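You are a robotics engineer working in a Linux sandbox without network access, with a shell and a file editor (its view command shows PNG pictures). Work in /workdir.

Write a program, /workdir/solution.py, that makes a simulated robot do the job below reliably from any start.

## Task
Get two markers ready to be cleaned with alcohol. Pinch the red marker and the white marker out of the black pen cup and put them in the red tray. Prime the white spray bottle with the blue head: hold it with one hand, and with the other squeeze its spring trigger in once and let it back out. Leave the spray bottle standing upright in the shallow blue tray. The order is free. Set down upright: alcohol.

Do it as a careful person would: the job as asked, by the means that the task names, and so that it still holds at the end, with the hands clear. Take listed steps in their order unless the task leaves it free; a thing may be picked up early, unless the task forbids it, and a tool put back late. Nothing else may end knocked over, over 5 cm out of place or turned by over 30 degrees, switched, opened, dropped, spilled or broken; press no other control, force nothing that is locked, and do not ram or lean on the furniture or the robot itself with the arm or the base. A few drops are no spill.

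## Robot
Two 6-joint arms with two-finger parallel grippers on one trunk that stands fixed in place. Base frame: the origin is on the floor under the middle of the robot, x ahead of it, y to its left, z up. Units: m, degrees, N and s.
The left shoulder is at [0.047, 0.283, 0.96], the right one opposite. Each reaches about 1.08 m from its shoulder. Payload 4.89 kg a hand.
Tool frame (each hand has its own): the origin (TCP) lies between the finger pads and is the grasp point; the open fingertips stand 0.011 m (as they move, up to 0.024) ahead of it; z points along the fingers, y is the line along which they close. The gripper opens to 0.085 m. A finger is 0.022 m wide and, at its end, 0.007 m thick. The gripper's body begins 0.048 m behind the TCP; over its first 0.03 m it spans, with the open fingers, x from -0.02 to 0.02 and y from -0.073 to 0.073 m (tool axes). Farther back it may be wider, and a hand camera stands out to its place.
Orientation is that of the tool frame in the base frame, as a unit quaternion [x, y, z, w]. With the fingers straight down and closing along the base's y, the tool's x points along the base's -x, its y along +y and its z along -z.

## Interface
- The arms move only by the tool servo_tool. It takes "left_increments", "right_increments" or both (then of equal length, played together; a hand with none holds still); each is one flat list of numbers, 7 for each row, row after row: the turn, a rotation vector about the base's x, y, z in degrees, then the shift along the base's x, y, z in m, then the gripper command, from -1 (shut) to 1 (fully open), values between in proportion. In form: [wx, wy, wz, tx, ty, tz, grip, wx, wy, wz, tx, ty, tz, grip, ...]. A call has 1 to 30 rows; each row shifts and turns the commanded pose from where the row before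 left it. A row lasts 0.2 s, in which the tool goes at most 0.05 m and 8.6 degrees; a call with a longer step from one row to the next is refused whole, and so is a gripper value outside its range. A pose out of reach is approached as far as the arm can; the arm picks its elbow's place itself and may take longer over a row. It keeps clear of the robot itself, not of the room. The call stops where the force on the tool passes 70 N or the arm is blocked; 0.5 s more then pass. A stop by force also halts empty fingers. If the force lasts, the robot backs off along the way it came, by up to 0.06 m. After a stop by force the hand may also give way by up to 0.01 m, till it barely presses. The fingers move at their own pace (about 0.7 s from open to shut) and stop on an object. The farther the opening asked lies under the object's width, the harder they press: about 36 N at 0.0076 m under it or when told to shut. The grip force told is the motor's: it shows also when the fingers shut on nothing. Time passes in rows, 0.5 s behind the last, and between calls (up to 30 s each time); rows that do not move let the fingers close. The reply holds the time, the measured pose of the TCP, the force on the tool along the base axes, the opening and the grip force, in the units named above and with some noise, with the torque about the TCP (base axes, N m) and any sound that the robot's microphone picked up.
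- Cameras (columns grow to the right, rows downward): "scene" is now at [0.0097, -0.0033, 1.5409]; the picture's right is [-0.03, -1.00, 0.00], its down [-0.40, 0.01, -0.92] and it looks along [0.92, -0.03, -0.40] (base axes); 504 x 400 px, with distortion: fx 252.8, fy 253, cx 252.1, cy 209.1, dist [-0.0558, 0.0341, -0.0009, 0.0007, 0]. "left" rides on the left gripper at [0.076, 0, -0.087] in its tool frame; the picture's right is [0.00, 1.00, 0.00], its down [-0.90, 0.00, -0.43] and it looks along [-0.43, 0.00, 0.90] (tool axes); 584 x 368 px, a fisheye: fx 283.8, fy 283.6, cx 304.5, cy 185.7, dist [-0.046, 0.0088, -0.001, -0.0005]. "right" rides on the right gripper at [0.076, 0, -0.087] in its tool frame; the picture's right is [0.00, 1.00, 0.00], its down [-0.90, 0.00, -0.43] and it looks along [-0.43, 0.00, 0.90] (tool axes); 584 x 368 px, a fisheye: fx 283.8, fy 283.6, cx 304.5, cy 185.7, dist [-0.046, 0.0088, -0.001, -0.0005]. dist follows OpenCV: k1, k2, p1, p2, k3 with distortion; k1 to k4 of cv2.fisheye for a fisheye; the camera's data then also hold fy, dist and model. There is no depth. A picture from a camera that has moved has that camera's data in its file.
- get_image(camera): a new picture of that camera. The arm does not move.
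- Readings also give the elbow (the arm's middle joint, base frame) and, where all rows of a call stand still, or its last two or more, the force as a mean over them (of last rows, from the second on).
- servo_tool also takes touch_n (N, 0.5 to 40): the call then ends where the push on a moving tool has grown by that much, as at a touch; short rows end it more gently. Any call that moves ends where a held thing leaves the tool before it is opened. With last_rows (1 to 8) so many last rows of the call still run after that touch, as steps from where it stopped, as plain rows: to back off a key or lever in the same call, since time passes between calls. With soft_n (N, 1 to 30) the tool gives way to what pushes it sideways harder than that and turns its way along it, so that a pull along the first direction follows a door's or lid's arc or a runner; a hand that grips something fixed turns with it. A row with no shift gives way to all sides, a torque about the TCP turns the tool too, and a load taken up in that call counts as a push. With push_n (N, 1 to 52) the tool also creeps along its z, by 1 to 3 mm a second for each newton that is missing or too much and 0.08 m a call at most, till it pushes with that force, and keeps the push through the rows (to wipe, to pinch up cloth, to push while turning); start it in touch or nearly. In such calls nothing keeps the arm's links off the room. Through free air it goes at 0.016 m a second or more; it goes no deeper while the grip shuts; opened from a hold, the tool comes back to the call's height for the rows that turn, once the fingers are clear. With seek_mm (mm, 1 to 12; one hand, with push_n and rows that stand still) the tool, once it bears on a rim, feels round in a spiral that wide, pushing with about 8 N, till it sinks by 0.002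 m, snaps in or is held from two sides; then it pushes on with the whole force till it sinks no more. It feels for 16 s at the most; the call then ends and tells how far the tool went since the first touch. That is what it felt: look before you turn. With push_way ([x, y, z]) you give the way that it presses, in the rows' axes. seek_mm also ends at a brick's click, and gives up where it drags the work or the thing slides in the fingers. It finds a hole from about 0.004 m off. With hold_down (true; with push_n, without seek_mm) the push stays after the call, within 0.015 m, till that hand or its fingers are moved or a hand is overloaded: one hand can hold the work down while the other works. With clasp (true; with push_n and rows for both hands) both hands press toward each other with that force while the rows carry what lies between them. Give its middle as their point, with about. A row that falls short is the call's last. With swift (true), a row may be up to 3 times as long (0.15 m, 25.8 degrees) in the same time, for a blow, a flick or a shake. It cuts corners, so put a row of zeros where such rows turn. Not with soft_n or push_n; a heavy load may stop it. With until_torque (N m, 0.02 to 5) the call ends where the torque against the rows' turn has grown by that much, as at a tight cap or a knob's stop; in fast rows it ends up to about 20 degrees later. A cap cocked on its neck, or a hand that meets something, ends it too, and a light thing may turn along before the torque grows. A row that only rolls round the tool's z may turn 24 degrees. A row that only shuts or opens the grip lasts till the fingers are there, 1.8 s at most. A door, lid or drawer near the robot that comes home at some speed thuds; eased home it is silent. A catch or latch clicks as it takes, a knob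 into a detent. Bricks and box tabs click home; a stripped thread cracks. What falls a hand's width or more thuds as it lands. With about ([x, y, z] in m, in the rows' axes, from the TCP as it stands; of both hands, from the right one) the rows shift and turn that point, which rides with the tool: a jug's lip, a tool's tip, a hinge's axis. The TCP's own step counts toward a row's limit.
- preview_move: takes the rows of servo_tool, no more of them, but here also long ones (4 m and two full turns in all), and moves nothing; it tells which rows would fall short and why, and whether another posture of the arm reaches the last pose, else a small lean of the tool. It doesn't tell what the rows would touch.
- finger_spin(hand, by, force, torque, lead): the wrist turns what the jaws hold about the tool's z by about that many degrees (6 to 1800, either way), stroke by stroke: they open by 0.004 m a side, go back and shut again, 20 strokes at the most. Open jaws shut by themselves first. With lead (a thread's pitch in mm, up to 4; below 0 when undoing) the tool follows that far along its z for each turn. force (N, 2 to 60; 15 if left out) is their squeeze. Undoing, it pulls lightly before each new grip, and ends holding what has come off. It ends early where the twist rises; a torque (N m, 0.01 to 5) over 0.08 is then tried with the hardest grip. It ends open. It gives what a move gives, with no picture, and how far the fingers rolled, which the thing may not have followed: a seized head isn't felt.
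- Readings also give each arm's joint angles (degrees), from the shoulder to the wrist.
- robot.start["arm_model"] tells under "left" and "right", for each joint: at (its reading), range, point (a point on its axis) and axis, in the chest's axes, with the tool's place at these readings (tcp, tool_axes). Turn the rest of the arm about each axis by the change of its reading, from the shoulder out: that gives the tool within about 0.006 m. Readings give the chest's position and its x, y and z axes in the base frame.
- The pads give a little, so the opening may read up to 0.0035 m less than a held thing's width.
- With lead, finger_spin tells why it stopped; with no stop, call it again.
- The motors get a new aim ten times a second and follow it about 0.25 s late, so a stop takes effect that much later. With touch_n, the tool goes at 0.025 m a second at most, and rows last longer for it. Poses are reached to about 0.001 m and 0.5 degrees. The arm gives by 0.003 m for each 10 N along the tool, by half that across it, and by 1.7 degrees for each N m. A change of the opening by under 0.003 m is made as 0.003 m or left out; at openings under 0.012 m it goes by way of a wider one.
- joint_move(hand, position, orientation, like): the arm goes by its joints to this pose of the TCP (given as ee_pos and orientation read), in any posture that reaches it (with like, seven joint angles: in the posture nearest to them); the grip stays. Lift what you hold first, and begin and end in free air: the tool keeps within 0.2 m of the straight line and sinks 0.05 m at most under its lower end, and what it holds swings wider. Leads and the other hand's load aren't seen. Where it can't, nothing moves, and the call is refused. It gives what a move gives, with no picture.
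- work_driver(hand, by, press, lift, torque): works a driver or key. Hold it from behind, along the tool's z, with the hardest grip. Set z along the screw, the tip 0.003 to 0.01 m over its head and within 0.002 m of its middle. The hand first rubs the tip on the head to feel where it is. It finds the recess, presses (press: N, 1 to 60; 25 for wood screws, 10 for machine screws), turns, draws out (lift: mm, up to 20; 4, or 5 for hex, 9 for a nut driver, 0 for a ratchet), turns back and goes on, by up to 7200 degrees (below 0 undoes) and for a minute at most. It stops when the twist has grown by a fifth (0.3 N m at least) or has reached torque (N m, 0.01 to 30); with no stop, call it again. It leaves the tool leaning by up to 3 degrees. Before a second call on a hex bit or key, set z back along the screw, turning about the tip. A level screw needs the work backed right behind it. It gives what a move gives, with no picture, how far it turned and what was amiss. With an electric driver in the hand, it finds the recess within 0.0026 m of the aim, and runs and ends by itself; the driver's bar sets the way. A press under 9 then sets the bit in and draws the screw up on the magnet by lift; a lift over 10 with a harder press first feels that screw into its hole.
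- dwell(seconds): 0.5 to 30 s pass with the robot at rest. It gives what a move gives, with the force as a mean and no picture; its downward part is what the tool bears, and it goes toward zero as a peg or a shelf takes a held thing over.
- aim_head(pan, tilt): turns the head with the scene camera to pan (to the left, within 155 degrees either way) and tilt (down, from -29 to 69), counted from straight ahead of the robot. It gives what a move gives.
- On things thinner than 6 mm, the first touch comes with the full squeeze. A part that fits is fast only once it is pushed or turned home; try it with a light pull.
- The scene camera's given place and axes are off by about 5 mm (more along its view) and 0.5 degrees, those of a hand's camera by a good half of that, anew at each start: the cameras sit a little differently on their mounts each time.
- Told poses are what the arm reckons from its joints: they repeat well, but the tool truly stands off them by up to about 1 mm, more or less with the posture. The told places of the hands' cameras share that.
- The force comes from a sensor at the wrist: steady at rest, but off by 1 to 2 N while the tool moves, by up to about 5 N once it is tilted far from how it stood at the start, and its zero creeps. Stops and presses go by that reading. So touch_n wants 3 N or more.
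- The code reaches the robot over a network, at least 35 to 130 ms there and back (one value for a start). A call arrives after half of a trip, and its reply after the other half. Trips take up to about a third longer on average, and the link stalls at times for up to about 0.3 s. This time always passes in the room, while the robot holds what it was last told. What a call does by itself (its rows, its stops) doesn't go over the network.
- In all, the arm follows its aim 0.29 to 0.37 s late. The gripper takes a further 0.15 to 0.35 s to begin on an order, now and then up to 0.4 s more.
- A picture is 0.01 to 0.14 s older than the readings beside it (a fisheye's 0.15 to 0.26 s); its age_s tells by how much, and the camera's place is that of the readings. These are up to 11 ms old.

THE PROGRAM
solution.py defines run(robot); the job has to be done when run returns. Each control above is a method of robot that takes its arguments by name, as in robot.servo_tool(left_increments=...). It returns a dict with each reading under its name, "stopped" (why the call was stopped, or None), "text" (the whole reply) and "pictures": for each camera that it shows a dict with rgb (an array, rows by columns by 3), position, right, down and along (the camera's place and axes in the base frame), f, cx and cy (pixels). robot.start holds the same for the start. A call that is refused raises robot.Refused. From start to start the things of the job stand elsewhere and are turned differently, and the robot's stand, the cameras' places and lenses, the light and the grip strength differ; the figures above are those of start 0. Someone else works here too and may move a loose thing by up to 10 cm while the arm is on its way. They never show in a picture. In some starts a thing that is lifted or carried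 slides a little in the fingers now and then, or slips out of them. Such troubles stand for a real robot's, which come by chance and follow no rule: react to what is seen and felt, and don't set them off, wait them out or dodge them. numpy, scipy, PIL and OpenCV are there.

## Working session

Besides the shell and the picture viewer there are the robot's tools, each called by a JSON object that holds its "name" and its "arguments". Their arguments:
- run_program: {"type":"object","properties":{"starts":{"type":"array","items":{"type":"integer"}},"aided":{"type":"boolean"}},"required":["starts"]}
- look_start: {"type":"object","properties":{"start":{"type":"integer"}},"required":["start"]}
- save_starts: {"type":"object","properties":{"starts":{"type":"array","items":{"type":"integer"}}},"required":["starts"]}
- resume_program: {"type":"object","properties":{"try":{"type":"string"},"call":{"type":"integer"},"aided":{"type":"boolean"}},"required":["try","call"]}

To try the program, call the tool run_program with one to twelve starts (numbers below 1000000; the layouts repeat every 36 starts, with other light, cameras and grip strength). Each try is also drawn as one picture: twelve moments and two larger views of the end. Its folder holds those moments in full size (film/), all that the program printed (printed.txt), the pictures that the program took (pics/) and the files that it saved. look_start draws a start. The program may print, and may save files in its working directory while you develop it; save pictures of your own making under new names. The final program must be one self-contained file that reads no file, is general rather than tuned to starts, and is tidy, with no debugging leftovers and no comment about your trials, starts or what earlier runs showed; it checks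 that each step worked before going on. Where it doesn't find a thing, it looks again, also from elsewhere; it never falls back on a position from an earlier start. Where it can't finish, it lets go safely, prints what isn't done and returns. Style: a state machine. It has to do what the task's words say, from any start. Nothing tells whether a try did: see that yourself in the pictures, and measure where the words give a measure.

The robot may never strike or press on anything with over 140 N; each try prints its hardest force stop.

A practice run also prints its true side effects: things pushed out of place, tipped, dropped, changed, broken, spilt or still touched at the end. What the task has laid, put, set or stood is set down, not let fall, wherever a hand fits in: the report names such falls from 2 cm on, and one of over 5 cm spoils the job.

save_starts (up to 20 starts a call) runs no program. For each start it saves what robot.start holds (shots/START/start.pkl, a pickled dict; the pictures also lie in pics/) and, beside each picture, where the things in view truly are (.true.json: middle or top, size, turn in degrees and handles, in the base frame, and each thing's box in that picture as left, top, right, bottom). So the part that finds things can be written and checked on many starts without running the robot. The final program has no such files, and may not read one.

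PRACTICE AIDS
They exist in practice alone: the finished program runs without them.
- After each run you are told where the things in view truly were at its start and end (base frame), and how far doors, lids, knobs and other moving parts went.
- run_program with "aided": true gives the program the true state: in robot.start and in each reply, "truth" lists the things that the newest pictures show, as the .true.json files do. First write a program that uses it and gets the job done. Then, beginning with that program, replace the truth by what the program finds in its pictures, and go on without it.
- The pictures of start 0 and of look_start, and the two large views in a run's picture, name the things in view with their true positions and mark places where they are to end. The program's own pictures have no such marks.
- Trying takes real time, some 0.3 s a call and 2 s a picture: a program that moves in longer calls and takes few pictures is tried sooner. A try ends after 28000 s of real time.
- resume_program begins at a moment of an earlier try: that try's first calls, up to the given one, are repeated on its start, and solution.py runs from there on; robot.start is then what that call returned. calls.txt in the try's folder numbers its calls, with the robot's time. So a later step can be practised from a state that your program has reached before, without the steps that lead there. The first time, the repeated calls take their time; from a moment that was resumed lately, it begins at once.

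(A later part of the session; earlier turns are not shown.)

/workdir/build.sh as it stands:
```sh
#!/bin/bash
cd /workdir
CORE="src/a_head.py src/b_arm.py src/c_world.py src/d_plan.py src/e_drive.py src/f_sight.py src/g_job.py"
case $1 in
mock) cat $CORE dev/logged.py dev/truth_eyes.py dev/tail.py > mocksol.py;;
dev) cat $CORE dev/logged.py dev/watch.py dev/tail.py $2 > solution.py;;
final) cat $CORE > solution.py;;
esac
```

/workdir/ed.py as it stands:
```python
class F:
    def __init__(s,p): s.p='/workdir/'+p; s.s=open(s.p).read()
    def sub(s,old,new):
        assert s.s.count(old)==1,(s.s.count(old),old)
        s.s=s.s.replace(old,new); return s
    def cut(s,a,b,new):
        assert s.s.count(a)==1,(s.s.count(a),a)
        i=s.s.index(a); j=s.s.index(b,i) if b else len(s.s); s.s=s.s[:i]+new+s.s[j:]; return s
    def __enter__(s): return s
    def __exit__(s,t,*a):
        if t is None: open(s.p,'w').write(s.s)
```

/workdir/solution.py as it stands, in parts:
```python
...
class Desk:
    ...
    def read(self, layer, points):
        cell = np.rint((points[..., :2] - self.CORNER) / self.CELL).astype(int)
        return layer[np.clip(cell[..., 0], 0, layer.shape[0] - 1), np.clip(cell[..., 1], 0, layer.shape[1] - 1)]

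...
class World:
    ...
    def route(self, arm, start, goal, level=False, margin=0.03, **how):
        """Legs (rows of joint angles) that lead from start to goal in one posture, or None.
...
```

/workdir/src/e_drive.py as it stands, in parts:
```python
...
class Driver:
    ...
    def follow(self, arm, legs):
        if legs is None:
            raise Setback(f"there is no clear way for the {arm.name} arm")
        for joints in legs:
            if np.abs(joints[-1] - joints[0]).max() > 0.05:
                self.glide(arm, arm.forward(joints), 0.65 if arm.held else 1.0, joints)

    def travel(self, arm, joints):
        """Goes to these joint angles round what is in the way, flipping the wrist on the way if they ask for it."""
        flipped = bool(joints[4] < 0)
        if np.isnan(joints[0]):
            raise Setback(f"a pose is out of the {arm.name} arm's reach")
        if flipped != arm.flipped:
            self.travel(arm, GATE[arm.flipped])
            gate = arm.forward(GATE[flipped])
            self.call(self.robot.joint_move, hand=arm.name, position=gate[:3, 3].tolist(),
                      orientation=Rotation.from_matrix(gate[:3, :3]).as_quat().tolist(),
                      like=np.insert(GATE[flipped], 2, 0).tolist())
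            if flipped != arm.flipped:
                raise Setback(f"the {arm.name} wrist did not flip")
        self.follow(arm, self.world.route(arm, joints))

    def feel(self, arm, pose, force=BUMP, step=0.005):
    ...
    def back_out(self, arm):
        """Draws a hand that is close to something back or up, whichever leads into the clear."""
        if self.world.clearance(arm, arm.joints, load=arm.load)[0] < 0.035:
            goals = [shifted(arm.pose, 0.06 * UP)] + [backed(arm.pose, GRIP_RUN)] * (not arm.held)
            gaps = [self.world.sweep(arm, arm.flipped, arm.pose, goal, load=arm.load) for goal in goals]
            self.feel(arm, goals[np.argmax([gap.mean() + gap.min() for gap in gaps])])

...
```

```bash
cd /workdir && cat src/g_job.py; for f in dev/logged.py dev/watch.py dev/tail.py; do echo "#### $f"; cat $f; done
```

```text
# ---------------------------------------------------------------- the job

class State(Enum):
    SURVEY = auto()
    SEARCH = auto()
    MEASURE = auto()
    CHOOSE = auto()
    PINCH_MARKER = auto()
    LAY_MARKER = auto()
    TAKE_BOTTLE = auto()
    PRIME_BOTTLE = auto()
    STAND_BOTTLE = auto()
    PUT_ASIDE = auto()
    RECOVER = auto()
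    FINISH = auto()
    DONE = auto()


MOST_SETBACKS, MOST_STEPS = 14, 220
SQUEEZE, SQUEEZED = 0.040, (0.044, 0.055)


class Job:
    """The state machine. Each state has a method of its name, which returns the next state."""

    def __init__(self, robot):
        self.world = World()
        self.driver = Driver(robot, self.world)
        self.eyes = Eyes(robot, self.world)
        self.front = robot.start["head pan, tilt"][0]
        self.grips, self.grip = all_grips(self.world), None
        self.set_down, self.primed = set(), False
        self.mapped = False

    def run(self):
        state, setbacks, steps = State.SEARCH, 0, 0
        while state is not State.DONE:
            steps += 1
            if setbacks > MOST_SETBACKS or steps > MOST_STEPS:
                state = State.FINISH
            try:
                state = getattr(self, state.name.lower())()
            except Setback as setback:
                print(f"{state.name}: {setback}")
                state, setbacks = State.RECOVER, setbacks + 1
                self.world.unrest = min(0.3 * setbacks, 2.0)

    def choose(self):
        world = self.world
        things = world.fixtures + world.markers
        if any(thing.pose is None for thing in things):
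            return State.SEARCH
        if not all(thing.measured for thing in things):
            return State.MEASURE
        if not all(self.delivered(marker, world.red_tray) for marker in world.markers):
            return State.PINCH_MARKER
        if not (self.primed and self.delivered(world.bottle, world.blue_tray)):
            return State.TAKE_BOTTLE
        return State.FINISH

    def delivered(self, thing, tray):
        """Whether the thing was set down by hand and is seen to rest in the tray, the bottle upright."""
        return (thing in self.set_down and thing.measured and np.all(tray.surrounds(placed(thing.pose, thing.shape.load[:, :3])))
                and (thing.upright or thing is not self.world.bottle))

    # Looking

    @property
    def holder(self):
        return next((arm for arm in self.world.arms if arm.held), None)

    def park_others(self, arm=None):
        for other in self.world.arms:
            if other is not arm and not other.held:
                self.driver.park(other)

    def glance(self, turn=0.0):
        self.driver.aim_head(self.front + turn)
        return self.eyes.shoot("scene")

    def inspect(self, target, distance, elevation, subjects=(), count=3):
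        """Pictures of a place, taken by a hand camera from different sides."""
        arms, pictures = self.world.arms, []
        for _ in range(count):
            sights = [unit(target - picture.position) for picture in pictures]
            arm, joints = plan_view(self.world, arms, target, distance, elevation, subjects, sights)
            arms = [arm]
            self.park_others(arm)
            self.driver.set_width(arm, OPEN)
            self.driver.travel(arm, joints)
            pictures.append(self.eyes.shoot(arm.name))
        return pictures

    def confirm(self, thing, pictures):
        if self.eyes.has_moved(thing, pictures, 0.012):
            self.world.mistrust(thing)
            raise Setback(f"the {thing.name} is not where it was")

    def survey(self):
        """Checks from the head that nothing has been moved, and places anew what has."""
        self.park_others()
        pictures = [self.glance()]
        for thing in self.world.things([self.holder and self.holder.held]):
            if thing in self.world.fixtures:
                if thing.doubt < ROUGH and self.eyes.has_moved(thing, pictures, 0.04):
                    self.world.mistrust(thing)
                if thing.doubt == ROUGH:
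                    self.eyes.locate(thing, pictures)
        return State.PUT_ASIDE if self.holder else State.CHOOSE

    def search(self):
        """Looks for what is missing: from the head, then with a hand camera from high over the desk."""
        world = self.world
        self.park_others()
        for turns in ((25, 0, -25), (-65, -45), (45, 65)):
            if missing := [thing for thing in world.fixtures if thing.pose is None]:
                pictures = [self.glance(turn) for turn in turns]
                if not self.mapped:
                    self.eyes.map_desk(pictures)
                    self.mapped = True
                for thing in missing:
                    self.eyes.locate(thing, pictures)
        for marker in world.markers:
            if marker.pose is None and not marker.misses and world.cup.pose is not None:
                marker.pose, marker.doubt = shifted(world.cup.pose, MARKER_HALF * UP), ROUGH
        for turn, reach in itertools.product((0, 28, -28), (0.7, 0.95)):
            if missing := [thing for thing in world.fixtures + world.markers if thing.pose is None]:
                pictures = self.inspect(reach * way(self.front + turn) + DESK * UP, 0.45, 65, count=1)
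                for thing in missing:
                    self.eyes.locate(thing, pictures)
        for thing in world.fixtures + world.markers:
            if thing.pose is None:
                thing.misses = []
                raise Setback(f"the {thing.name} is nowhere to be seen")
        return State.CHOOSE

    def measure(self):
        """Measures the first thing whose pose is in doubt, and the markers beside it."""
        world = self.world
        thing = next(thing for thing in world.fixtures + world.markers if not thing.measured)
        place, tall = world.floor(thing.middle), thing.middle[2] > DESK + 0.04
        markers = [marker for marker in world.markers if np.linalg.norm(world.floor(marker.place) - place) < 0.06]
        pictures = self.inspect(place + 0.11 * tall * UP, 0.27, 35 if tall else 60, [thing, *markers])
        for subject in [thing, *markers]:
            if not subject.measured:
                self.eyes.measure(subject, pictures)
        if not thing.measured:
            thing.pose = None
            thing.misses.append(place)
            raise Setback(f"the {thing.name} is not where it should be")
        return State.CHOOSE

    # Carrying

    def first_route(self, poses):
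        """The number of the first of these tool poses to which the held thing can be carried, and the legs that lead there."""
        arm = self.holder
        level = arm.held is self.world.bottle and arm.held.pose[2, 2] > 0.9
        for number, pose in enumerate(poses):
            if legs := self.world.route(arm, arm.inverse(pose, arm.flipped), level):
                return number, legs
        raise Setback(f"there is no way to carry the {arm.held.name}")

    def carry_in_view(self, legs):
        """Carries the held thing to where the other hand's camera waits for it, and returns that camera's pictures."""
        arm, viewer = self.holder, self.world.other(self.holder)
        target = placed(arm.forward(legs[-1][-1]), arm.load[:, :3]).mean(axis=0)
        try:
            _, joints = plan_view(self.world, [viewer], target, 0.3, 25, [arm.held], legs=legs)
        except Setback:
            joints = REST[viewer.flipped]
        self.driver.set_width(viewer, OPEN)
        self.driver.travel(viewer, joints)
        self.driver.follow(arm, legs)
        return [self.eyes.shoot(viewer.name)]

    def has_slid(self, pictures):
        arm = self.holder
        slide = self.eyes.measure_hold(arm, pictures)
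        if arm.held is self.world.bottle:
            self.grip = self.grip.slid()
        return slide > 0.006

    def let_down(self, pose, tray=None):
        """Lowers the held thing till it is borne, at about this pose of the tool, lets go and draws the hand clear."""
        driver, arm = self.driver, self.holder
        thing = arm.held
        early = driver.feel(arm, shifted(pose, 0.012 * UP), TOUCH)
        if early and tray:
            self.world.mistrust(tray)
            raise Setback(f"the {thing.name} touched something above the floor of the {tray.name}")
        if not early and not driver.feel(arm, shifted(pose, -0.015 * UP), TOUCH, step=0.002):
            raise Setback(f"the {thing.name} did not touch down")
        driver.straight(arm, shifted(arm.pose, 0.0007 * UP))
        self.set_down.add(thing)
        if thing is self.world.bottle:
            driver.release(arm, self.grip.opening)
            driver.straight(arm, backed(arm.pose, GRIP_RUN), 0.3)
        else:
            driver.release(arm, PINCH_RELEASE)
            driver.straight(arm, shifted(arm.pose, LAY_HOVER * UP))

    def put_aside(self):
        """Puts the held thing on bare desk, where it can be taken anew."""
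        world, arm = self.world, self.holder
        self.has_slid(self.carry_in_view([np.array([arm.joints] * 2)]))
        self.park_others()
        if arm.held is world.bottle:
            feet = plan_regrip(world, self.grip, self.remaining_costs())
            poses, hover = [foot @ self.grip.pose for foot in itertools.islice(feet, 8)], GRIP_LIFT
        else:
            poses, hover = [lay.pose for lay in itertools.islice(plan_lay_aside(world, arm), 4)], LAY_HOVER
        number, legs = self.first_route(shifted(pose, hover * UP) for pose in poses)
        self.driver.follow(arm, legs)
        self.let_down(poses[number])
        return State.SURVEY

    # The markers

    def pinch_marker(self):
        world, driver = self.world, self.driver
        waiting = [marker for marker in world.markers if not self.delivered(marker, world.red_tray)]
        plans = [(plan, marker) for marker in waiting if (plan := plan_pinch(world, marker))]
        if not plans:
            for marker in waiting:
                self.set_down.add(marker)
                marker.doubt = SLIGHT
            raise Setback("there is no way to pinch a marker")
        (_, arm, flipped, pose, lift), marker = min(plans, key=lambda pair: pair[0].cost)
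        self.park_others(arm)
        driver.set_width(arm, PINCH_OPEN)
        driver.travel(arm, arm.inverse(backed(pose, PINCH_RUN), flipped))
        self.confirm(marker, [self.eyes.shoot(arm.name)])
        hold = np.linalg.inv(pose) @ marker.pose
        self.take(arm, marker, pose, 2 * MARKER_RADIUS, hold)
        for other in waiting:
            other.doubt = SLIGHT * (other is not marker)
        driver.straight(arm, shifted(arm.pose, lift))
        return State.LAY_MARKER

    def take(self, arm, thing, pose, width, hold):
        self.set_down.discard(thing)
        if self.driver.feel(arm, pose):
            self.world.mistrust(thing)
            raise Setback(f"the hand bumped into something at the {thing.name}")
        self.driver.grasp(arm, thing, width, hold)

    def lay_marker(self):
        world, arm = self.world, self.holder
        lay = plan_lay(world, arm, arm.flipped, arm.held, arm.hold, world.red_tray.pose)
        if not lay:
            raise Setback("there is no way to lay the marker in the tray")
        pictures = self.carry_in_view(self.first_route([shifted(lay.pose, LAY_HOVER * UP)])[1])
        if self.has_slid(pictures):
            return State.LAY_MARKER
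        self.confirm(world.red_tray, [self.eyes.shoot(arm.name)])
        self.let_down(lay.pose, world.red_tray)
        return State.SURVEY

    # The bottle

    def remaining_costs(self):
        """For each grip, what the rest of the job costs once the bottle is held with it, without a new grip."""
        spots = tray_spots(self.world) if self.world.blue_tray.measured else None
        return {grip: grip.cost + (plan_stand(self.world, grip, spots)[0] if spots else 0)
                if self.primed or grip.frees_trigger else np.inf for grip in self.grips}

    def take_bottle(self):
        world, driver, bottle = self.world, self.driver, self.world.bottle
        rest = self.remaining_costs()
        regrip = min(*rest.values(), 100) + REGRIP_COST
        costs = [2 * grip_cost(world, grip, bottle.pose[None])[0]
                 + min(rest[grip], regrip + grip.cost + 1.5 * (not grip.frees_trigger and not self.primed))
                 for grip in self.grips] + world.whim(len(self.grips))
        if not np.isfinite(costs.min()):
            world.mistrust(bottle)
            raise Setback("there is no way to grip the bottle")
        grip = self.grip = self.grips[costs.argmin()]
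        arm, pose = grip.arm, bottle.pose @ grip.pose
        self.park_others(arm)
        driver.set_width(arm, grip.opening)
        driver.travel(arm, arm.inverse(backed(pose, GRIP_RUN), grip.flipped))
        self.confirm(bottle, [self.eyes.shoot(arm.name)])
        self.take(arm, bottle, pose, grip.width, np.linalg.inv(grip.pose))
        driver.straight(arm, shifted(arm.pose, GRIP_LIFT * UP))
        if self.primed:
            return State.STAND_BOTTLE
        return State.PRIME_BOTTLE if grip.frees_trigger else State.PUT_ASIDE

    def prime_bottle(self):
        world, driver, bottle = self.world, self.driver, self.world.bottle
        holder, presser = self.holder, world.other(self.holder)
        driver.travel(presser, REST[True])
        driver.set_width(presser, OPEN)
        plans = list(itertools.islice(plan_priming(world, self.grip), 6))
        number, legs = self.first_route(foot @ self.grip.pose for foot, _ in plans)
        reach = plans[number][1]
        driver.follow(holder, legs)
        driver.travel(presser, presser.inverse(bottle.pose @ backed(reach, TRIGGER_RUN), True))
        self.has_slid([self.eyes.shoot(presser.name)])
        if not self.grip.frees_trigger:
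            return State.PUT_ASIDE
        driver.straight(presser, bottle.pose @ backed(reach, TRIGGER_RUN))
        if driver.feel(presser, bottle.pose @ reach, TOUCH):
            raise Setback("the hand bumped into the bottle")
        try:
            driver.set_width(presser, SQUEEZE)
        finally:
            width = presser.width
            self.primed = SQUEEZED[0] < width < SQUEEZED[1]
            driver.set_width(presser, OPEN)
        driver.straight(presser, backed(presser.pose, TRIGGER_RUN), 0.3)
        if not self.primed:
            raise Setback(f"the trigger did not go in: the fingers shut at {width:.3f} m")
        driver.park(presser)
        return State.STAND_BOTTLE

    def stand_bottle(self):
        world = self.world
        cost, foot = plan_stand(world, self.grip, tray_spots(world))
        if foot is None or cost + self.grip.cost > min(self.remaining_costs().values()) + REGRIP_COST + 1:
            return State.PUT_ASIDE
        pictures = self.carry_in_view(self.first_route([shifted(foot, TRAY_HOVER * UP) @ self.grip.pose])[1])
        if self.has_slid(pictures):
            return State.STAND_BOTTLE
        self.confirm(world.blue_tray, pictures)
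        self.let_down(foot @ self.grip.pose, world.blue_tray)
        return State.SURVEY

    # What goes wrong, and the end

    def recover(self):
        for arm in sorted(self.world.arms, key=lambda arm: bool(arm.held)):
            self.driver.back_out(arm)
        return State.SURVEY

    def finish(self):
        """Lets go of what is still held, parks the arms, and tells what is done."""
        world = self.world
        for _ in range(2):
            if self.holder:
                with suppress(Setback):
                    self.put_aside()
        for arm in world.arms:
            with suppress(Setback):
                if arm.held:
                    self.driver.feel(arm, shifted(arm.pose, (DESK - 0.02 - arm.held.lowest) * UP), TOUCH)
                    self.driver.release(arm, min(arm.width + 0.02, OPEN))
                    self.driver.back_out(arm)
                self.driver.park(arm)
        undone = [f"the {marker.name} is not in the red tray" for marker in world.markers
                  if not self.delivered(marker, world.red_tray)]
        undone += ["the spray bottle is not primed"] * (not self.primed)
        undone += ["the spray bottle does not stand in the blue tray"] * (not self.delivered(world.bottle, world.blue_tray))
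        print("Not done: " + "; ".join(undone) + "." if undone else
              "Both markers lie in the red tray, and the primed spray bottle stands in the blue tray.")
        return State.DONE


def run(robot):
    Job(robot).run()
#### dev/logged.py
# ---- development only
import pickle, json
LOG = open("log.txt", "w") if __name__ != "mocksol" else None
def log(*a):
    print(*a, file=LOG, flush=True)
def true_bottle(seen):
    t = seen["alcohol sprayer"][0]; c = np.array(t["centre"])
    if "alcohol sprayer trigger" not in seen or t["tilt"] < 1:
        return standing(c - 0.106 * UP - 0.010 * way(t["yaw"] + 180), t["yaw"] + 180)
    g = seen["alcohol sprayer trigger"][0]
    R = Rotation.align_vectors([unit(np.array(g["axis"])), unit(g["pivot"] - c)], [[0, 1, 0], unit(np.array([0.026, 0, 0.079]))])[0].as_matrix()
    return frame(c - R @ [0.010, 0, 0.106], R[:, 0], R[:, 2])
class Logged:
    def __init__(s, robot):
        s._r = robot; s.start = robot.start; s.Refused = robot.Refused; s.n = 0; s.truth = robot.start.get("truth"); s.prev = set(); s.seen = {}; s.world = None
        s.keep(s.truth)
    def keep(s, truth):
        by = {}
        for t in truth or []:
            if "top" in t and not any("centre" in u and u["name"] == t["name"] for u in truth): t = dict(t, centre=t["top"])
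            if "centre" in t: by.setdefault(t["name"], []).append(t)
        for k, v in by.items():
            if len(v) >= len(s.seen.get(k, [])) or k not in ("marker pen", "wet resin figure"): s.seen[k] = v
            else:
                old = list(s.seen[k])
                for t in v:
                    i = int(np.argmin([np.linalg.norm(np.subtract(u["centre"], t["centre"])) for u in old])); old.pop(i)
                s.seen[k] = v + old
    def __getattr__(s, name):
        f = getattr(s._r, name)
        def call(**kw):
            r = s.reply = f(**kw); s.n += 1
            s.truth = r.get("truth"); s.keep(s.truth)
            line_ = f"  [{s.n}] {name} " + (kw.get("camera", "") if name == "get_image" else f"t={r['t']} {[(k[0], len(v) // 7) for k, v in kw.items() if k.endswith('increments')]} L{r['left_ee_pos']} {r['left_grip_width']}/{r['left_grip_force']} R{r['right_ee_pos']} {r['right_grip_width']}/{r['right_grip_force']} {(r['stopped'] or '').split(';')[0]}")
            ch = []
            held = [a for a in s.world.arms if a.held] if s.world else []
            for t in s.truth or []:
                if "centre" not in t: continue
                key = (t["name"], tuple(t["centre"]), t.get("yaw"), t.get("tilt"), t.get("now"))
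                if key not in s.prev and "trigger" not in t["name"] or (t.get("now") or 0) > 1:
                    ch.append(f"{t['name'][:9]} {t['centre']} y{t.get('yaw')} t{t.get('tilt')} {t.get('now', '')}")
                s.prev.add(key)
            if held and name != "get_image" and s.seen:
                a = held[0]; R = Rotation.from_quat(r[a.name + "_orientation"]).as_matrix(); p = np.array(r[a.name + "_ee_pos"])
                mid = (a.hold @ [0.010, 0, 0.106, 1] if a.held.shape is BOTTLE else a.hold[:, 3])[:3]
                rel = min(((np.array(t["centre"]) - p) @ R - mid for t in s.seen["alcohol sprayer" if a.held.shape is BOTTLE else "marker pen"]), key=np.linalg.norm)
                ch.append(f"HOLD {np.rint(rel * 1000).astype(int).tolist()} F{r[a.name + '_wrist_force']}")
            log(line_ + ("\n        " + " | ".join(ch) if ch else ""))
            extra = [l for l in r.get("text", "").split("\n") if "sound" in l or "heard" in l or "micro" in l]
            if extra: log("        TEXT", extra, [k for k in r if "left" not in k and "right" not in k])
            return r
        return call
#### dev/watch.py
# ---- development only: what the eyes measure, against the truth where it is told
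def true_of(seen, thing, w):
    if not seen: return None
    try:
        def foot(t, z=DESK): return standing(np.array([*t["centre"][:2], z]), t["yaw"])
        if thing is w.bottle: return true_bottle(seen)
        if thing is w.red_tray: return foot(seen["red tray"][0])
        if thing is w.blue_tray: return foot(seen["drip tray"][0])
        if thing is w.cup: return standing(foot(seen["pen cup"][0])[:3, 3])
        t = min(seen["marker pen" if thing in w.markers else "wet resin figure"], key=lambda t: np.linalg.norm(t["centre"] - thing.place))
        if thing in w.markers: return shifted(thing.pose, np.array(t["centre"]) - thing.place)
        return foot(t, DESK + TRAY_FLOOR)
    except Exception as e: return None
_Eyes = Eyes
class Eyes(_Eyes):
    def tell(s, what, thing, fit=None):
        if thing.pose is None: return log("  *", what, thing.name, "none")
        t = true_of(s.robot.seen, thing, s.world); e = ""
        if t is not None: e = f"ERR {np.rint(1000 * (thing.place - t[:3, 3])).astype(int).tolist()} off {1000 * thing.shape.offset(thing.pose, t):.0f}"
        log("  *", what, thing.name, thing.place.round(3).tolist(), f"z{thing.pose[:3, 2].round(2).tolist()} y{heading_of(thing.pose[:3, 0]):.0f}", f"{fit.score:.2f}/{fit.shown:.2f}" if fit else "-", e)
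    def shoot(s, camera):
        picture = super().shoot(camera); w = s.world
        pickle.dump(dict(n=s.robot.n, camera=camera, truth=s.robot.truth, pic=s.robot.reply["pictures"][camera], seen=s.robot.seen, mount=picture.mount.offset,
                         arms={a.name: dict(joints=a.joints, pose=a.pose, width=a.width, held=a.held and a.held.name, hold=a.hold) for a in w.arms},
                         things={t.name: t.pose for t in [*w.fixtures, *w.markers]}, doubts={t.name: t.doubt for t in [*w.fixtures, *w.markers]}), open(f"state_{s.robot.n:03d}.pkl", "wb"))
        return picture
    def fit(s, *a, **k):
        s.last = super().fit(*a, **k); s.all = getattr(s, "all", []) + [s.last]; return s.last
    def find(s, *a, **k):
        s.found = super().find(*a, **k); return s.found
    def locate(s, thing, pictures): super().locate(thing, pictures); s.tell("locate", thing, s.found)
    def measure(s, thing, pictures):
        super().measure(thing, pictures); s.tell("measure", thing, s.found)
        if thing is s.world.blue_tray:
            for f in s.world.figures: s.tell("measure", f, s.fit(f, pictures, ROUND))
    def has_moved(s, thing, pictures, tolerance):
        r = super().has_moved(thing, pictures, tolerance)
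        if r or tolerance < 0.03: log("  * moved?", thing.name, r, f"{s.last.score:.2f}/{s.last.shown:.2f} d{1000 * apart(s.last.pose, thing.pose)[0]:.0f}")
        return r
    def measure_hold(s, arm, pictures):
        s.all = []; r = super().measure_hold(arm, pictures); best = max(s.all[:-1], key=lambda f: f.score * f.shown ** 0.5)
        s.tell(f"hold slide {1000 * r:.0f} here {s.last.score:.2f} best-off {1000 * arm.held.shape.offset(best.pose, arm.held.pose):.0f} dist {np.linalg.norm(pictures[0].position - arm.held.middle):.2f}", arm.held, best)
        return r
#### dev/tail.py


def run(robot):
    import time
    job = Job(Logged(robot))
    job.driver.robot.world = job.world
    for state in State:
        name = state.name.lower()
        if hasattr(job, name):
            def wrap(f, name=name):
                def g():
                    log("==", name); t = time.process_time()
                    try: return f()
                    except Setback as e: log("SETBACK", e); raise
                    finally: log("   cpu %.1f" % (time.process_time() - t))
                return g
            setattr(job, name, wrap(getattr(job, name)))
    job.run()
    return job
```

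```bash
cd /workdir && python3 - <<'E'
from ed import F
with F('src/e_drive.py') as f:
    f.sub("""        self.follow(arm, self.world.route(arm, joints))
""","""        if not (legs := self.world.route(arm, joints)):
            self.back_out(arm)
        self.follow(arm, legs or self.world.route(arm, joints))
""")
E
./build.sh dev && python3 -c "import ast;ast.parse(open('solution.py').read())" && cat all.sh show.sh
```

```text
export OMP_NUM_THREADS=1; (python3 mock.py $(seq 0 17) > m1.txt & python3 mock.py $(seq 18 35) > m2.txt; wait); bash show.sh
cat m1.txt m2.txt | sed "s/'Both markers lie.*/OK/; s/pinch lay_m pinch lay_m/M/; s/'SIDE //g; s/', / /g; s/take_ prime/TP/" | cut -c1-330
```

{"name": "run_program", "arguments": {"starts": [0,2], "aided": true}}

```text
start 0: the program ran to its end; ended at 432 s after 151 calls; force stops 0; side effects: none; picture: runs/011_start0/film.png
truly, at the start (base frame, m): alcohol sprayer middle [0.686, 0.008, 1.156], turned 61.0 degrees; alcohol sprayer trigger middle [0.672, -0.018, 1.217], turned to -0.0 degrees (shut 0.0, open 20.0); drip tray top [0.688, -0.376, 1.054], turned -63.0 degrees; marker pen middle [0.824, 0.13, 1.129], turned 0.0 degrees; red tray middle [0.914, 0.451, 1.067], turned 163.0 degrees; marker pen middle [0.803, 0.142, 1.129], turned 0.0 degrees; wet resin figure middle [0.661, -0.322, 1.08], turned 117.0 degrees
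truly, at the end (base frame, m): alcohol sprayer middle [0.675, -0.372, 1.16], turned 19.0 degrees; alcohol sprayer trigger middle [0.647, -0.381, 1.221], turned to -0.0 degrees (shut 0.0, open 20.0); drip tray top [0.688, -0.376, 1.054], turned -63.0 degrees; marker pen middle [0.919, 0.472, 1.061], turned -108.0 degrees; red tray middle [0.913, 0.451, 1.067], turned 163.0 degrees; marker pen middle [0.908, 0.434, 1.061], turned -107.0 degrees
truly, parts that move: alcohol sprayer trigger turns from 0 (shut) to 20 (open) degrees: -0 at the start, -0 to 20 on the way, -0 at the end
Both markers lie in the red tray, and the primed spray bottle stands in the blue tray.

start 2: the program ran to its end; ended at 1034 s after 361 calls; force stops 0; side effects: none; picture: runs/011_start2/film.png
truly, at the start (base frame, m): alcohol sprayer middle [0.904, 0.023, 1.156], turned 115.0 degrees; alcohol sprayer trigger middle [0.917, -0.004, 1.217], turned to -0.0 degrees (shut 0.0, open 20.0); drip tray top [0.717, -0.282, 1.054], turned 128.0 degrees; marker pen middle [0.824, 0.18, 1.129], turned 0.0 degrees; red tray middle [0.634, 0.419, 1.067], turned -145.0 degrees; marker pen middle [0.803, 0.192, 1.129], turned 0.0 degrees; wet resin figure middle [0.693, -0.25, 1.08], turned -52.0 degrees; drip tray middle [0.717, -0.282, 1.062], turned 128.0 degrees; pen cup middle [0.81, 0.18, 1.097], turned 0.0 degrees
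truly, at the end (base frame, m): alcohol sprayer middle [0.904, 0.023, 1.156], turned 115.0 degrees; alcohol sprayer trigger middle [0.917, -0.004, 1.217], turned to -0.0 degrees (shut 0.0, open 20.0); drip tray top [0.717, -0.282, 1.054], turned 128.0 degrees; marker pen middle [0.643, 0.403, 1.061], turned -56.0 degrees; red tray middle [0.634, 0.42, 1.067], turned -145.0 degrees; marker pen middle [0.907, 0.586, 1.057], turned -92.0 degrees
truly, parts that move: alcohol sprayer trigger turns from 0 (shut) to 20 (open) degrees: -0 at the start, -0 to -0 on the way, -0 at the end
LAY_MARKER: there is no way to lay the marker in the tray
LAY_MARKER: the red marker slipped out of the left hand
PINCH_MARKER: the red marker is not where it was
PINCH_MARKER: the fingers shut at 0.000 m, which is not the white marker
PINCH_MARKER: the fingers shut at 0.000 m, which is not the white marker
PINCH_MARKER: the fingers shut at 0.000 m, which is not the white marker
PINCH_MARKER: the fingers shut at 0.000 m, which is not the white marker
PINCH_MARKER: the fingers shut at 0.000 m, which is not the white marker
PINCH_MARKER: the fingers shut at 0.000 m, which is not the white marker
PINCH_MARKER: the fingers shut at 0.000 m, which is not the white marker
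MEASURE: the left arm did not arrive: it fell short
PINCH_MARKER: the fingers shut at 0.000 m, which is not the white marker
PINCH_MARKER: the fingers shut at 0.000 m, which is not the white marker
PINCH_MARKER: the fingers shut at 0.000 m, which is not the white marker
PINCH_MARKER: the fingers shut at 0.000 m, which is not the white marker
Not done: the white marker is not in the red tray; the spray bottle is not primed; the spray bottle does not stand in the blue tray.
```

```bash
cd /workdir && grep -v "^  \[" runs/011_start0/log.txt | grep -v "^        " | cut -c1-200; echo; echo; grep -v "^  \[" runs/011_start2/log.txt | grep -v "^        " | cut -c1-200 | head -90
```

```text
== search
  * locate spray bottle [0.696, 0.015, 1.05] z[0.0, 0.0, 1.0] y-140 0.63/1.00 ERR [5, -2, 0] off 20
  * locate red tray [0.922, 0.454, 1.05] z[0.0, 0.0, 1.0] y164 0.60/0.71 ERR [8, 3, 0] off 10
  * locate pen cup [0.815, 0.129, 1.05] z[0.0, 0.0, 1.0] y0 0.71/1.00 
  * locate blue tray [0.685, -0.385, 1.05] z[0.0, 0.0, 1.0] y115 0.50/0.82 ERR [-3, -9, 0] off 13
   cpu 3.5
== choose
   cpu 0.0
== measure
  * measure spray bottle [0.694, 0.015, 1.05] z[0.0, 0.0, 1.0] y-125 0.33/1.00 ERR [3, -1, 0] off 8
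   cpu 3.1
== choose
   cpu 0.0
== measure
  * measure red tray [0.913, 0.449, 1.05] z[0.0, 0.0, 1.0] y163 0.65/1.00 ERR [-1, -2, 0] off 2
   cpu 1.2
== choose
   cpu 0.0
== measure
  * measure pen cup [0.811, 0.131, 1.05] z[0.0, 0.0, 1.0] y0 0.54/1.00 ERR [1, 1, 0] off 1
  * measure white marker [0.804, 0.142, 1.129] z[0.0, 0.0, 1.0] y0 0.63/0.72 ERR [1, 0, 0] off 1
  * measure red marker [0.826, 0.129, 1.129] z[0.0, 0.0, 1.0] y0 0.62/0.69 ERR [2, -1, 0] off 2
   cpu 0.9
== choose
   cpu 0.0
== measure
  * measure blue tray [0.689, -0.377, 1.05] z[0.0, 0.0, 1.0] y116 0.61/1.00 ERR [1, -1, 0] off 4
  * measure figure [0.707, -0.414, 1.054] z[0.0, 0.0, 1.0] y0 0.40/1.00 ERR [1, -2, 0] off 4
  * measure figure [0.662, -0.321, 1.054] z[0.0, 0.0, 1.0] y0 0.38/1.00 ERR [1, 1, 0] off 3
   cpu 2.0
== choose
   cpu 0.0
== pinch_marker
  * moved? white marker False 0.86/0.43 d11
   cpu 0.2
== lay_marker
  * hold slide 0 here 0.81 best-off 15 dist 0.63 white marker [0.907, 0.433, 1.122] z[-0.96, 0.29, -0.0] y-107 0.85/0.78 ERR [-1, 0, 3] off 3
  * moved? red tray False 0.82/0.70 d4
   cpu 1.0
== survey
   cpu 0.3
== choose
   cpu 0.0
== measure
  * measure white marker [0.91, 0.435, 1.061] z[-0.96, 0.28, 0.0] y164 0.83/1.00 ERR [2, 1, 0] off 2
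   cpu 1.0
== choose
   cpu 0.0
== measure
  * measure red marker [0.825, 0.13, 1.129] z[0.0, 0.0, 1.0] y0 0.74/0.74 ERR [1, 0, 0] off 1
   cpu 0.6
== choose
   cpu 0.0
== pinch_marker
  * moved? red marker False 0.82/0.49 d6
   cpu 0.2
== lay_marker
  * hold slide 0 here 0.87 best-off 8 dist 0.63 red marker [0.919, 0.471, 1.123] z[-0.96, 0.29, -0.0] y-51 0.90/0.79 ERR [0, 0, -2] off 2
  * moved? red tray False 0.82/0.69 d3
   cpu 0.9
== survey
   cpu 0.3
== choose
   cpu 0.0
== measure
  * measure red marker [0.92, 0.47, 1.061] z[-0.96, 0.27, 0.0] y164 0.43/1.00 ERR [1, -2, 0] off 2
   cpu 2.3
== choose
   cpu 0.0
== take_bottle
  * moved? spray bottle False 0.27/0.65 d9
   cpu 1.2
== prime_bottle
  * hold slide 0 here 0.66 best-off 4 dist 0.22 spray bottle [0.73, -0.1, 1.09] z[0.0, -0.01, 1.0] y-150 0.63/0.95 ERR [0, 0, 0] off 2
   cpu 1.6
== stand_bottle
  * hold slide 0 here 0.65 best-off 9 dist 0.47 spray bottle [0.685, -0.368, 1.118] z[0.01, -0.0, 1.0] y-161 0.63/0.95 ERR [3, 2, 0] off 6
  * moved? blue tray False 0.86/0.77 d5
   cpu 3.9
== survey
   cpu 0.3
== choose
   cpu 0.0
== measure
  * measure spray bottle [0.683, -0.369, 1.054] z[0.0, 0.0, 1.0] y-159 0.41/0.97 ERR [-1, 0, 0] off 2
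   cpu 3.9
== choose
   cpu 0.0
== finish
   cpu 0.0


== search
  * locate spray bottle [0.88, 0.042, 1.05] z[0.0, 0.0, 1.0] y-49 0.58/1.00 ERR [-20, 10, 0] off 28
  * locate red tray [0.629, 0.427, 1.05] z[0.0, 0.0, 1.0] y35 0.67/0.89 ERR [-5, 8, 0] off 10
  * locate pen cup [0.802, 0.189, 1.05] z[0.0, 0.0, 1.0] y0 0.72/1.00 ERR [-8, 9, 0] off 12
  * locate blue tray [0.709, -0.275, 1.05] z[0.0, 0.0, 1.0] y127 0.51/0.87 ERR [-8, 7, 0] off 12
   cpu 4.6
== choose
   cpu 0.0
== measure
  * measure spray bottle [0.903, 0.029, 1.05] z[0.0, 0.0, 1.0] y-62 0.42/1.00 ERR [3, -3, 0] off 7
   cpu 3.8
== choose
   cpu 0.0
== measure
  * measure red tray [0.634, 0.418, 1.05] z[0.0, 0.0, 1.0] y35 0.79/1.00 ERR [0, -1, 0] off 1
   cpu 1.1
== choose
   cpu 0.0
== measure
  * measure pen cup [0.809, 0.179, 1.05] z[0.0, 0.0, 1.0] y0 0.68/1.00 ERR [-1, -1, 0] off 2
  * measure white marker [0.801, 0.191, 1.129] z[0.0, 0.0, 1.0] y0 0.78/0.59 ERR [-2, -1, 0] off 2
  * measure red marker [0.823, 0.178, 1.129] z[0.0, 0.0, 1.0] y0 0.78/0.58 ERR [-1, -2, 0] off 2
   cpu 1.1
== choose
   cpu 0.0
== measure
  * measure blue tray [0.715, -0.283, 1.05] z[0.0, 0.0, 1.0] y128 0.59/0.96 ERR [-2, -1, 0] off 3
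  * measure figure [0.754, -0.332, 1.054] z[0.0, 0.0, 1.0] y0 0.47/1.00 ERR [0, -3, 0] off 3
  * measure figure [0.692, -0.251, 1.054] z[0.0, 0.0, 1.0] y0 0.45/1.00 ERR [-1, -1, 0] off 2
   cpu 1.9
== choose
   cpu 0.0
== pinch_marker
  * moved? white marker False 0.88/0.43 d9
   cpu 0.2
== lay_marker
  * hold slide 26 here 0.51 best-off 0 dist 0.36 white marker [0.602, 0.423, 1.127] z[0.81, 0.57, -0.12] y134 0.62/0.86 ERR [-19, -13, 5] off 24
   cpu 1.0
== lay_marker
  * hold slide 30 here 0.33 best-off 0 dist 0.31 white marker [0.664, 0.42, 1.119] z[-0.82, -0.57, 0.12] y-64 0.52/0.97 ERR [41, 29, 2] off 51
   cpu 1.0
== lay_marker
SETBACK there is no way to lay the marker in the tray
   cpu 0.0
== recover
   cpu 0.0
== survey
   cpu 0.2
== put_aside
  * hold slide 26 here 0.00 best-off 0 dist 0.30 white marker [0.648, 0.41, 1.165] z[-0.81, -0.56, 0.18] y-68 0.35/0.82 ERR [26, 19, -11] off 34
   cpu 1.3
== survey
   cpu 0.2
== choose
   cpu 0.0
== measure
  * measure white marker [0.907, 0.592, 1.057] z[1.0, -0.01, 0.0] y-1 0.66/1.00 ERR [-1, 0, 0] off 1
   cpu 1.2
== choose
   cpu 0.0
== measure
  * measure red marker [0.823, 0.178, 1.129] z[0.0, 0.0, 1.0] y0 0.85/0.66 ERR [-1, -2, 0] off 2
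   cpu 0.5
== choose
   cpu 0.0
== pinch_marker
  * moved? red marker False 0.58/1.00 d4
   cpu 0.4
== lay_marker
SETBACK the red marker slipped out of the left hand
   cpu 0.4
== recover
   cpu 0.0
== survey
   cpu 0.3
== choose
   cpu 0.0
== measure
  * measure white marker [0.907, 0.593, 1.057] z[1.0, 0.01, 0.0] y0 0.66/1.00 ERR [-1, 1, 0] off 2
   cpu 1.3
== choose
   cpu 0.0
== measure
  * measure red marker [0.678, 0.281, 1.057] z[-0.26, 0.97, 0.0] y105 0.48/0.59 ERR [17, -13, -19] off 28
   cpu 1.5
== choose
   cpu 0.0
== pinch_marker
  * moved? red marker True 0.84/0.82 d24
SETBACK the red marker is not where it was
```

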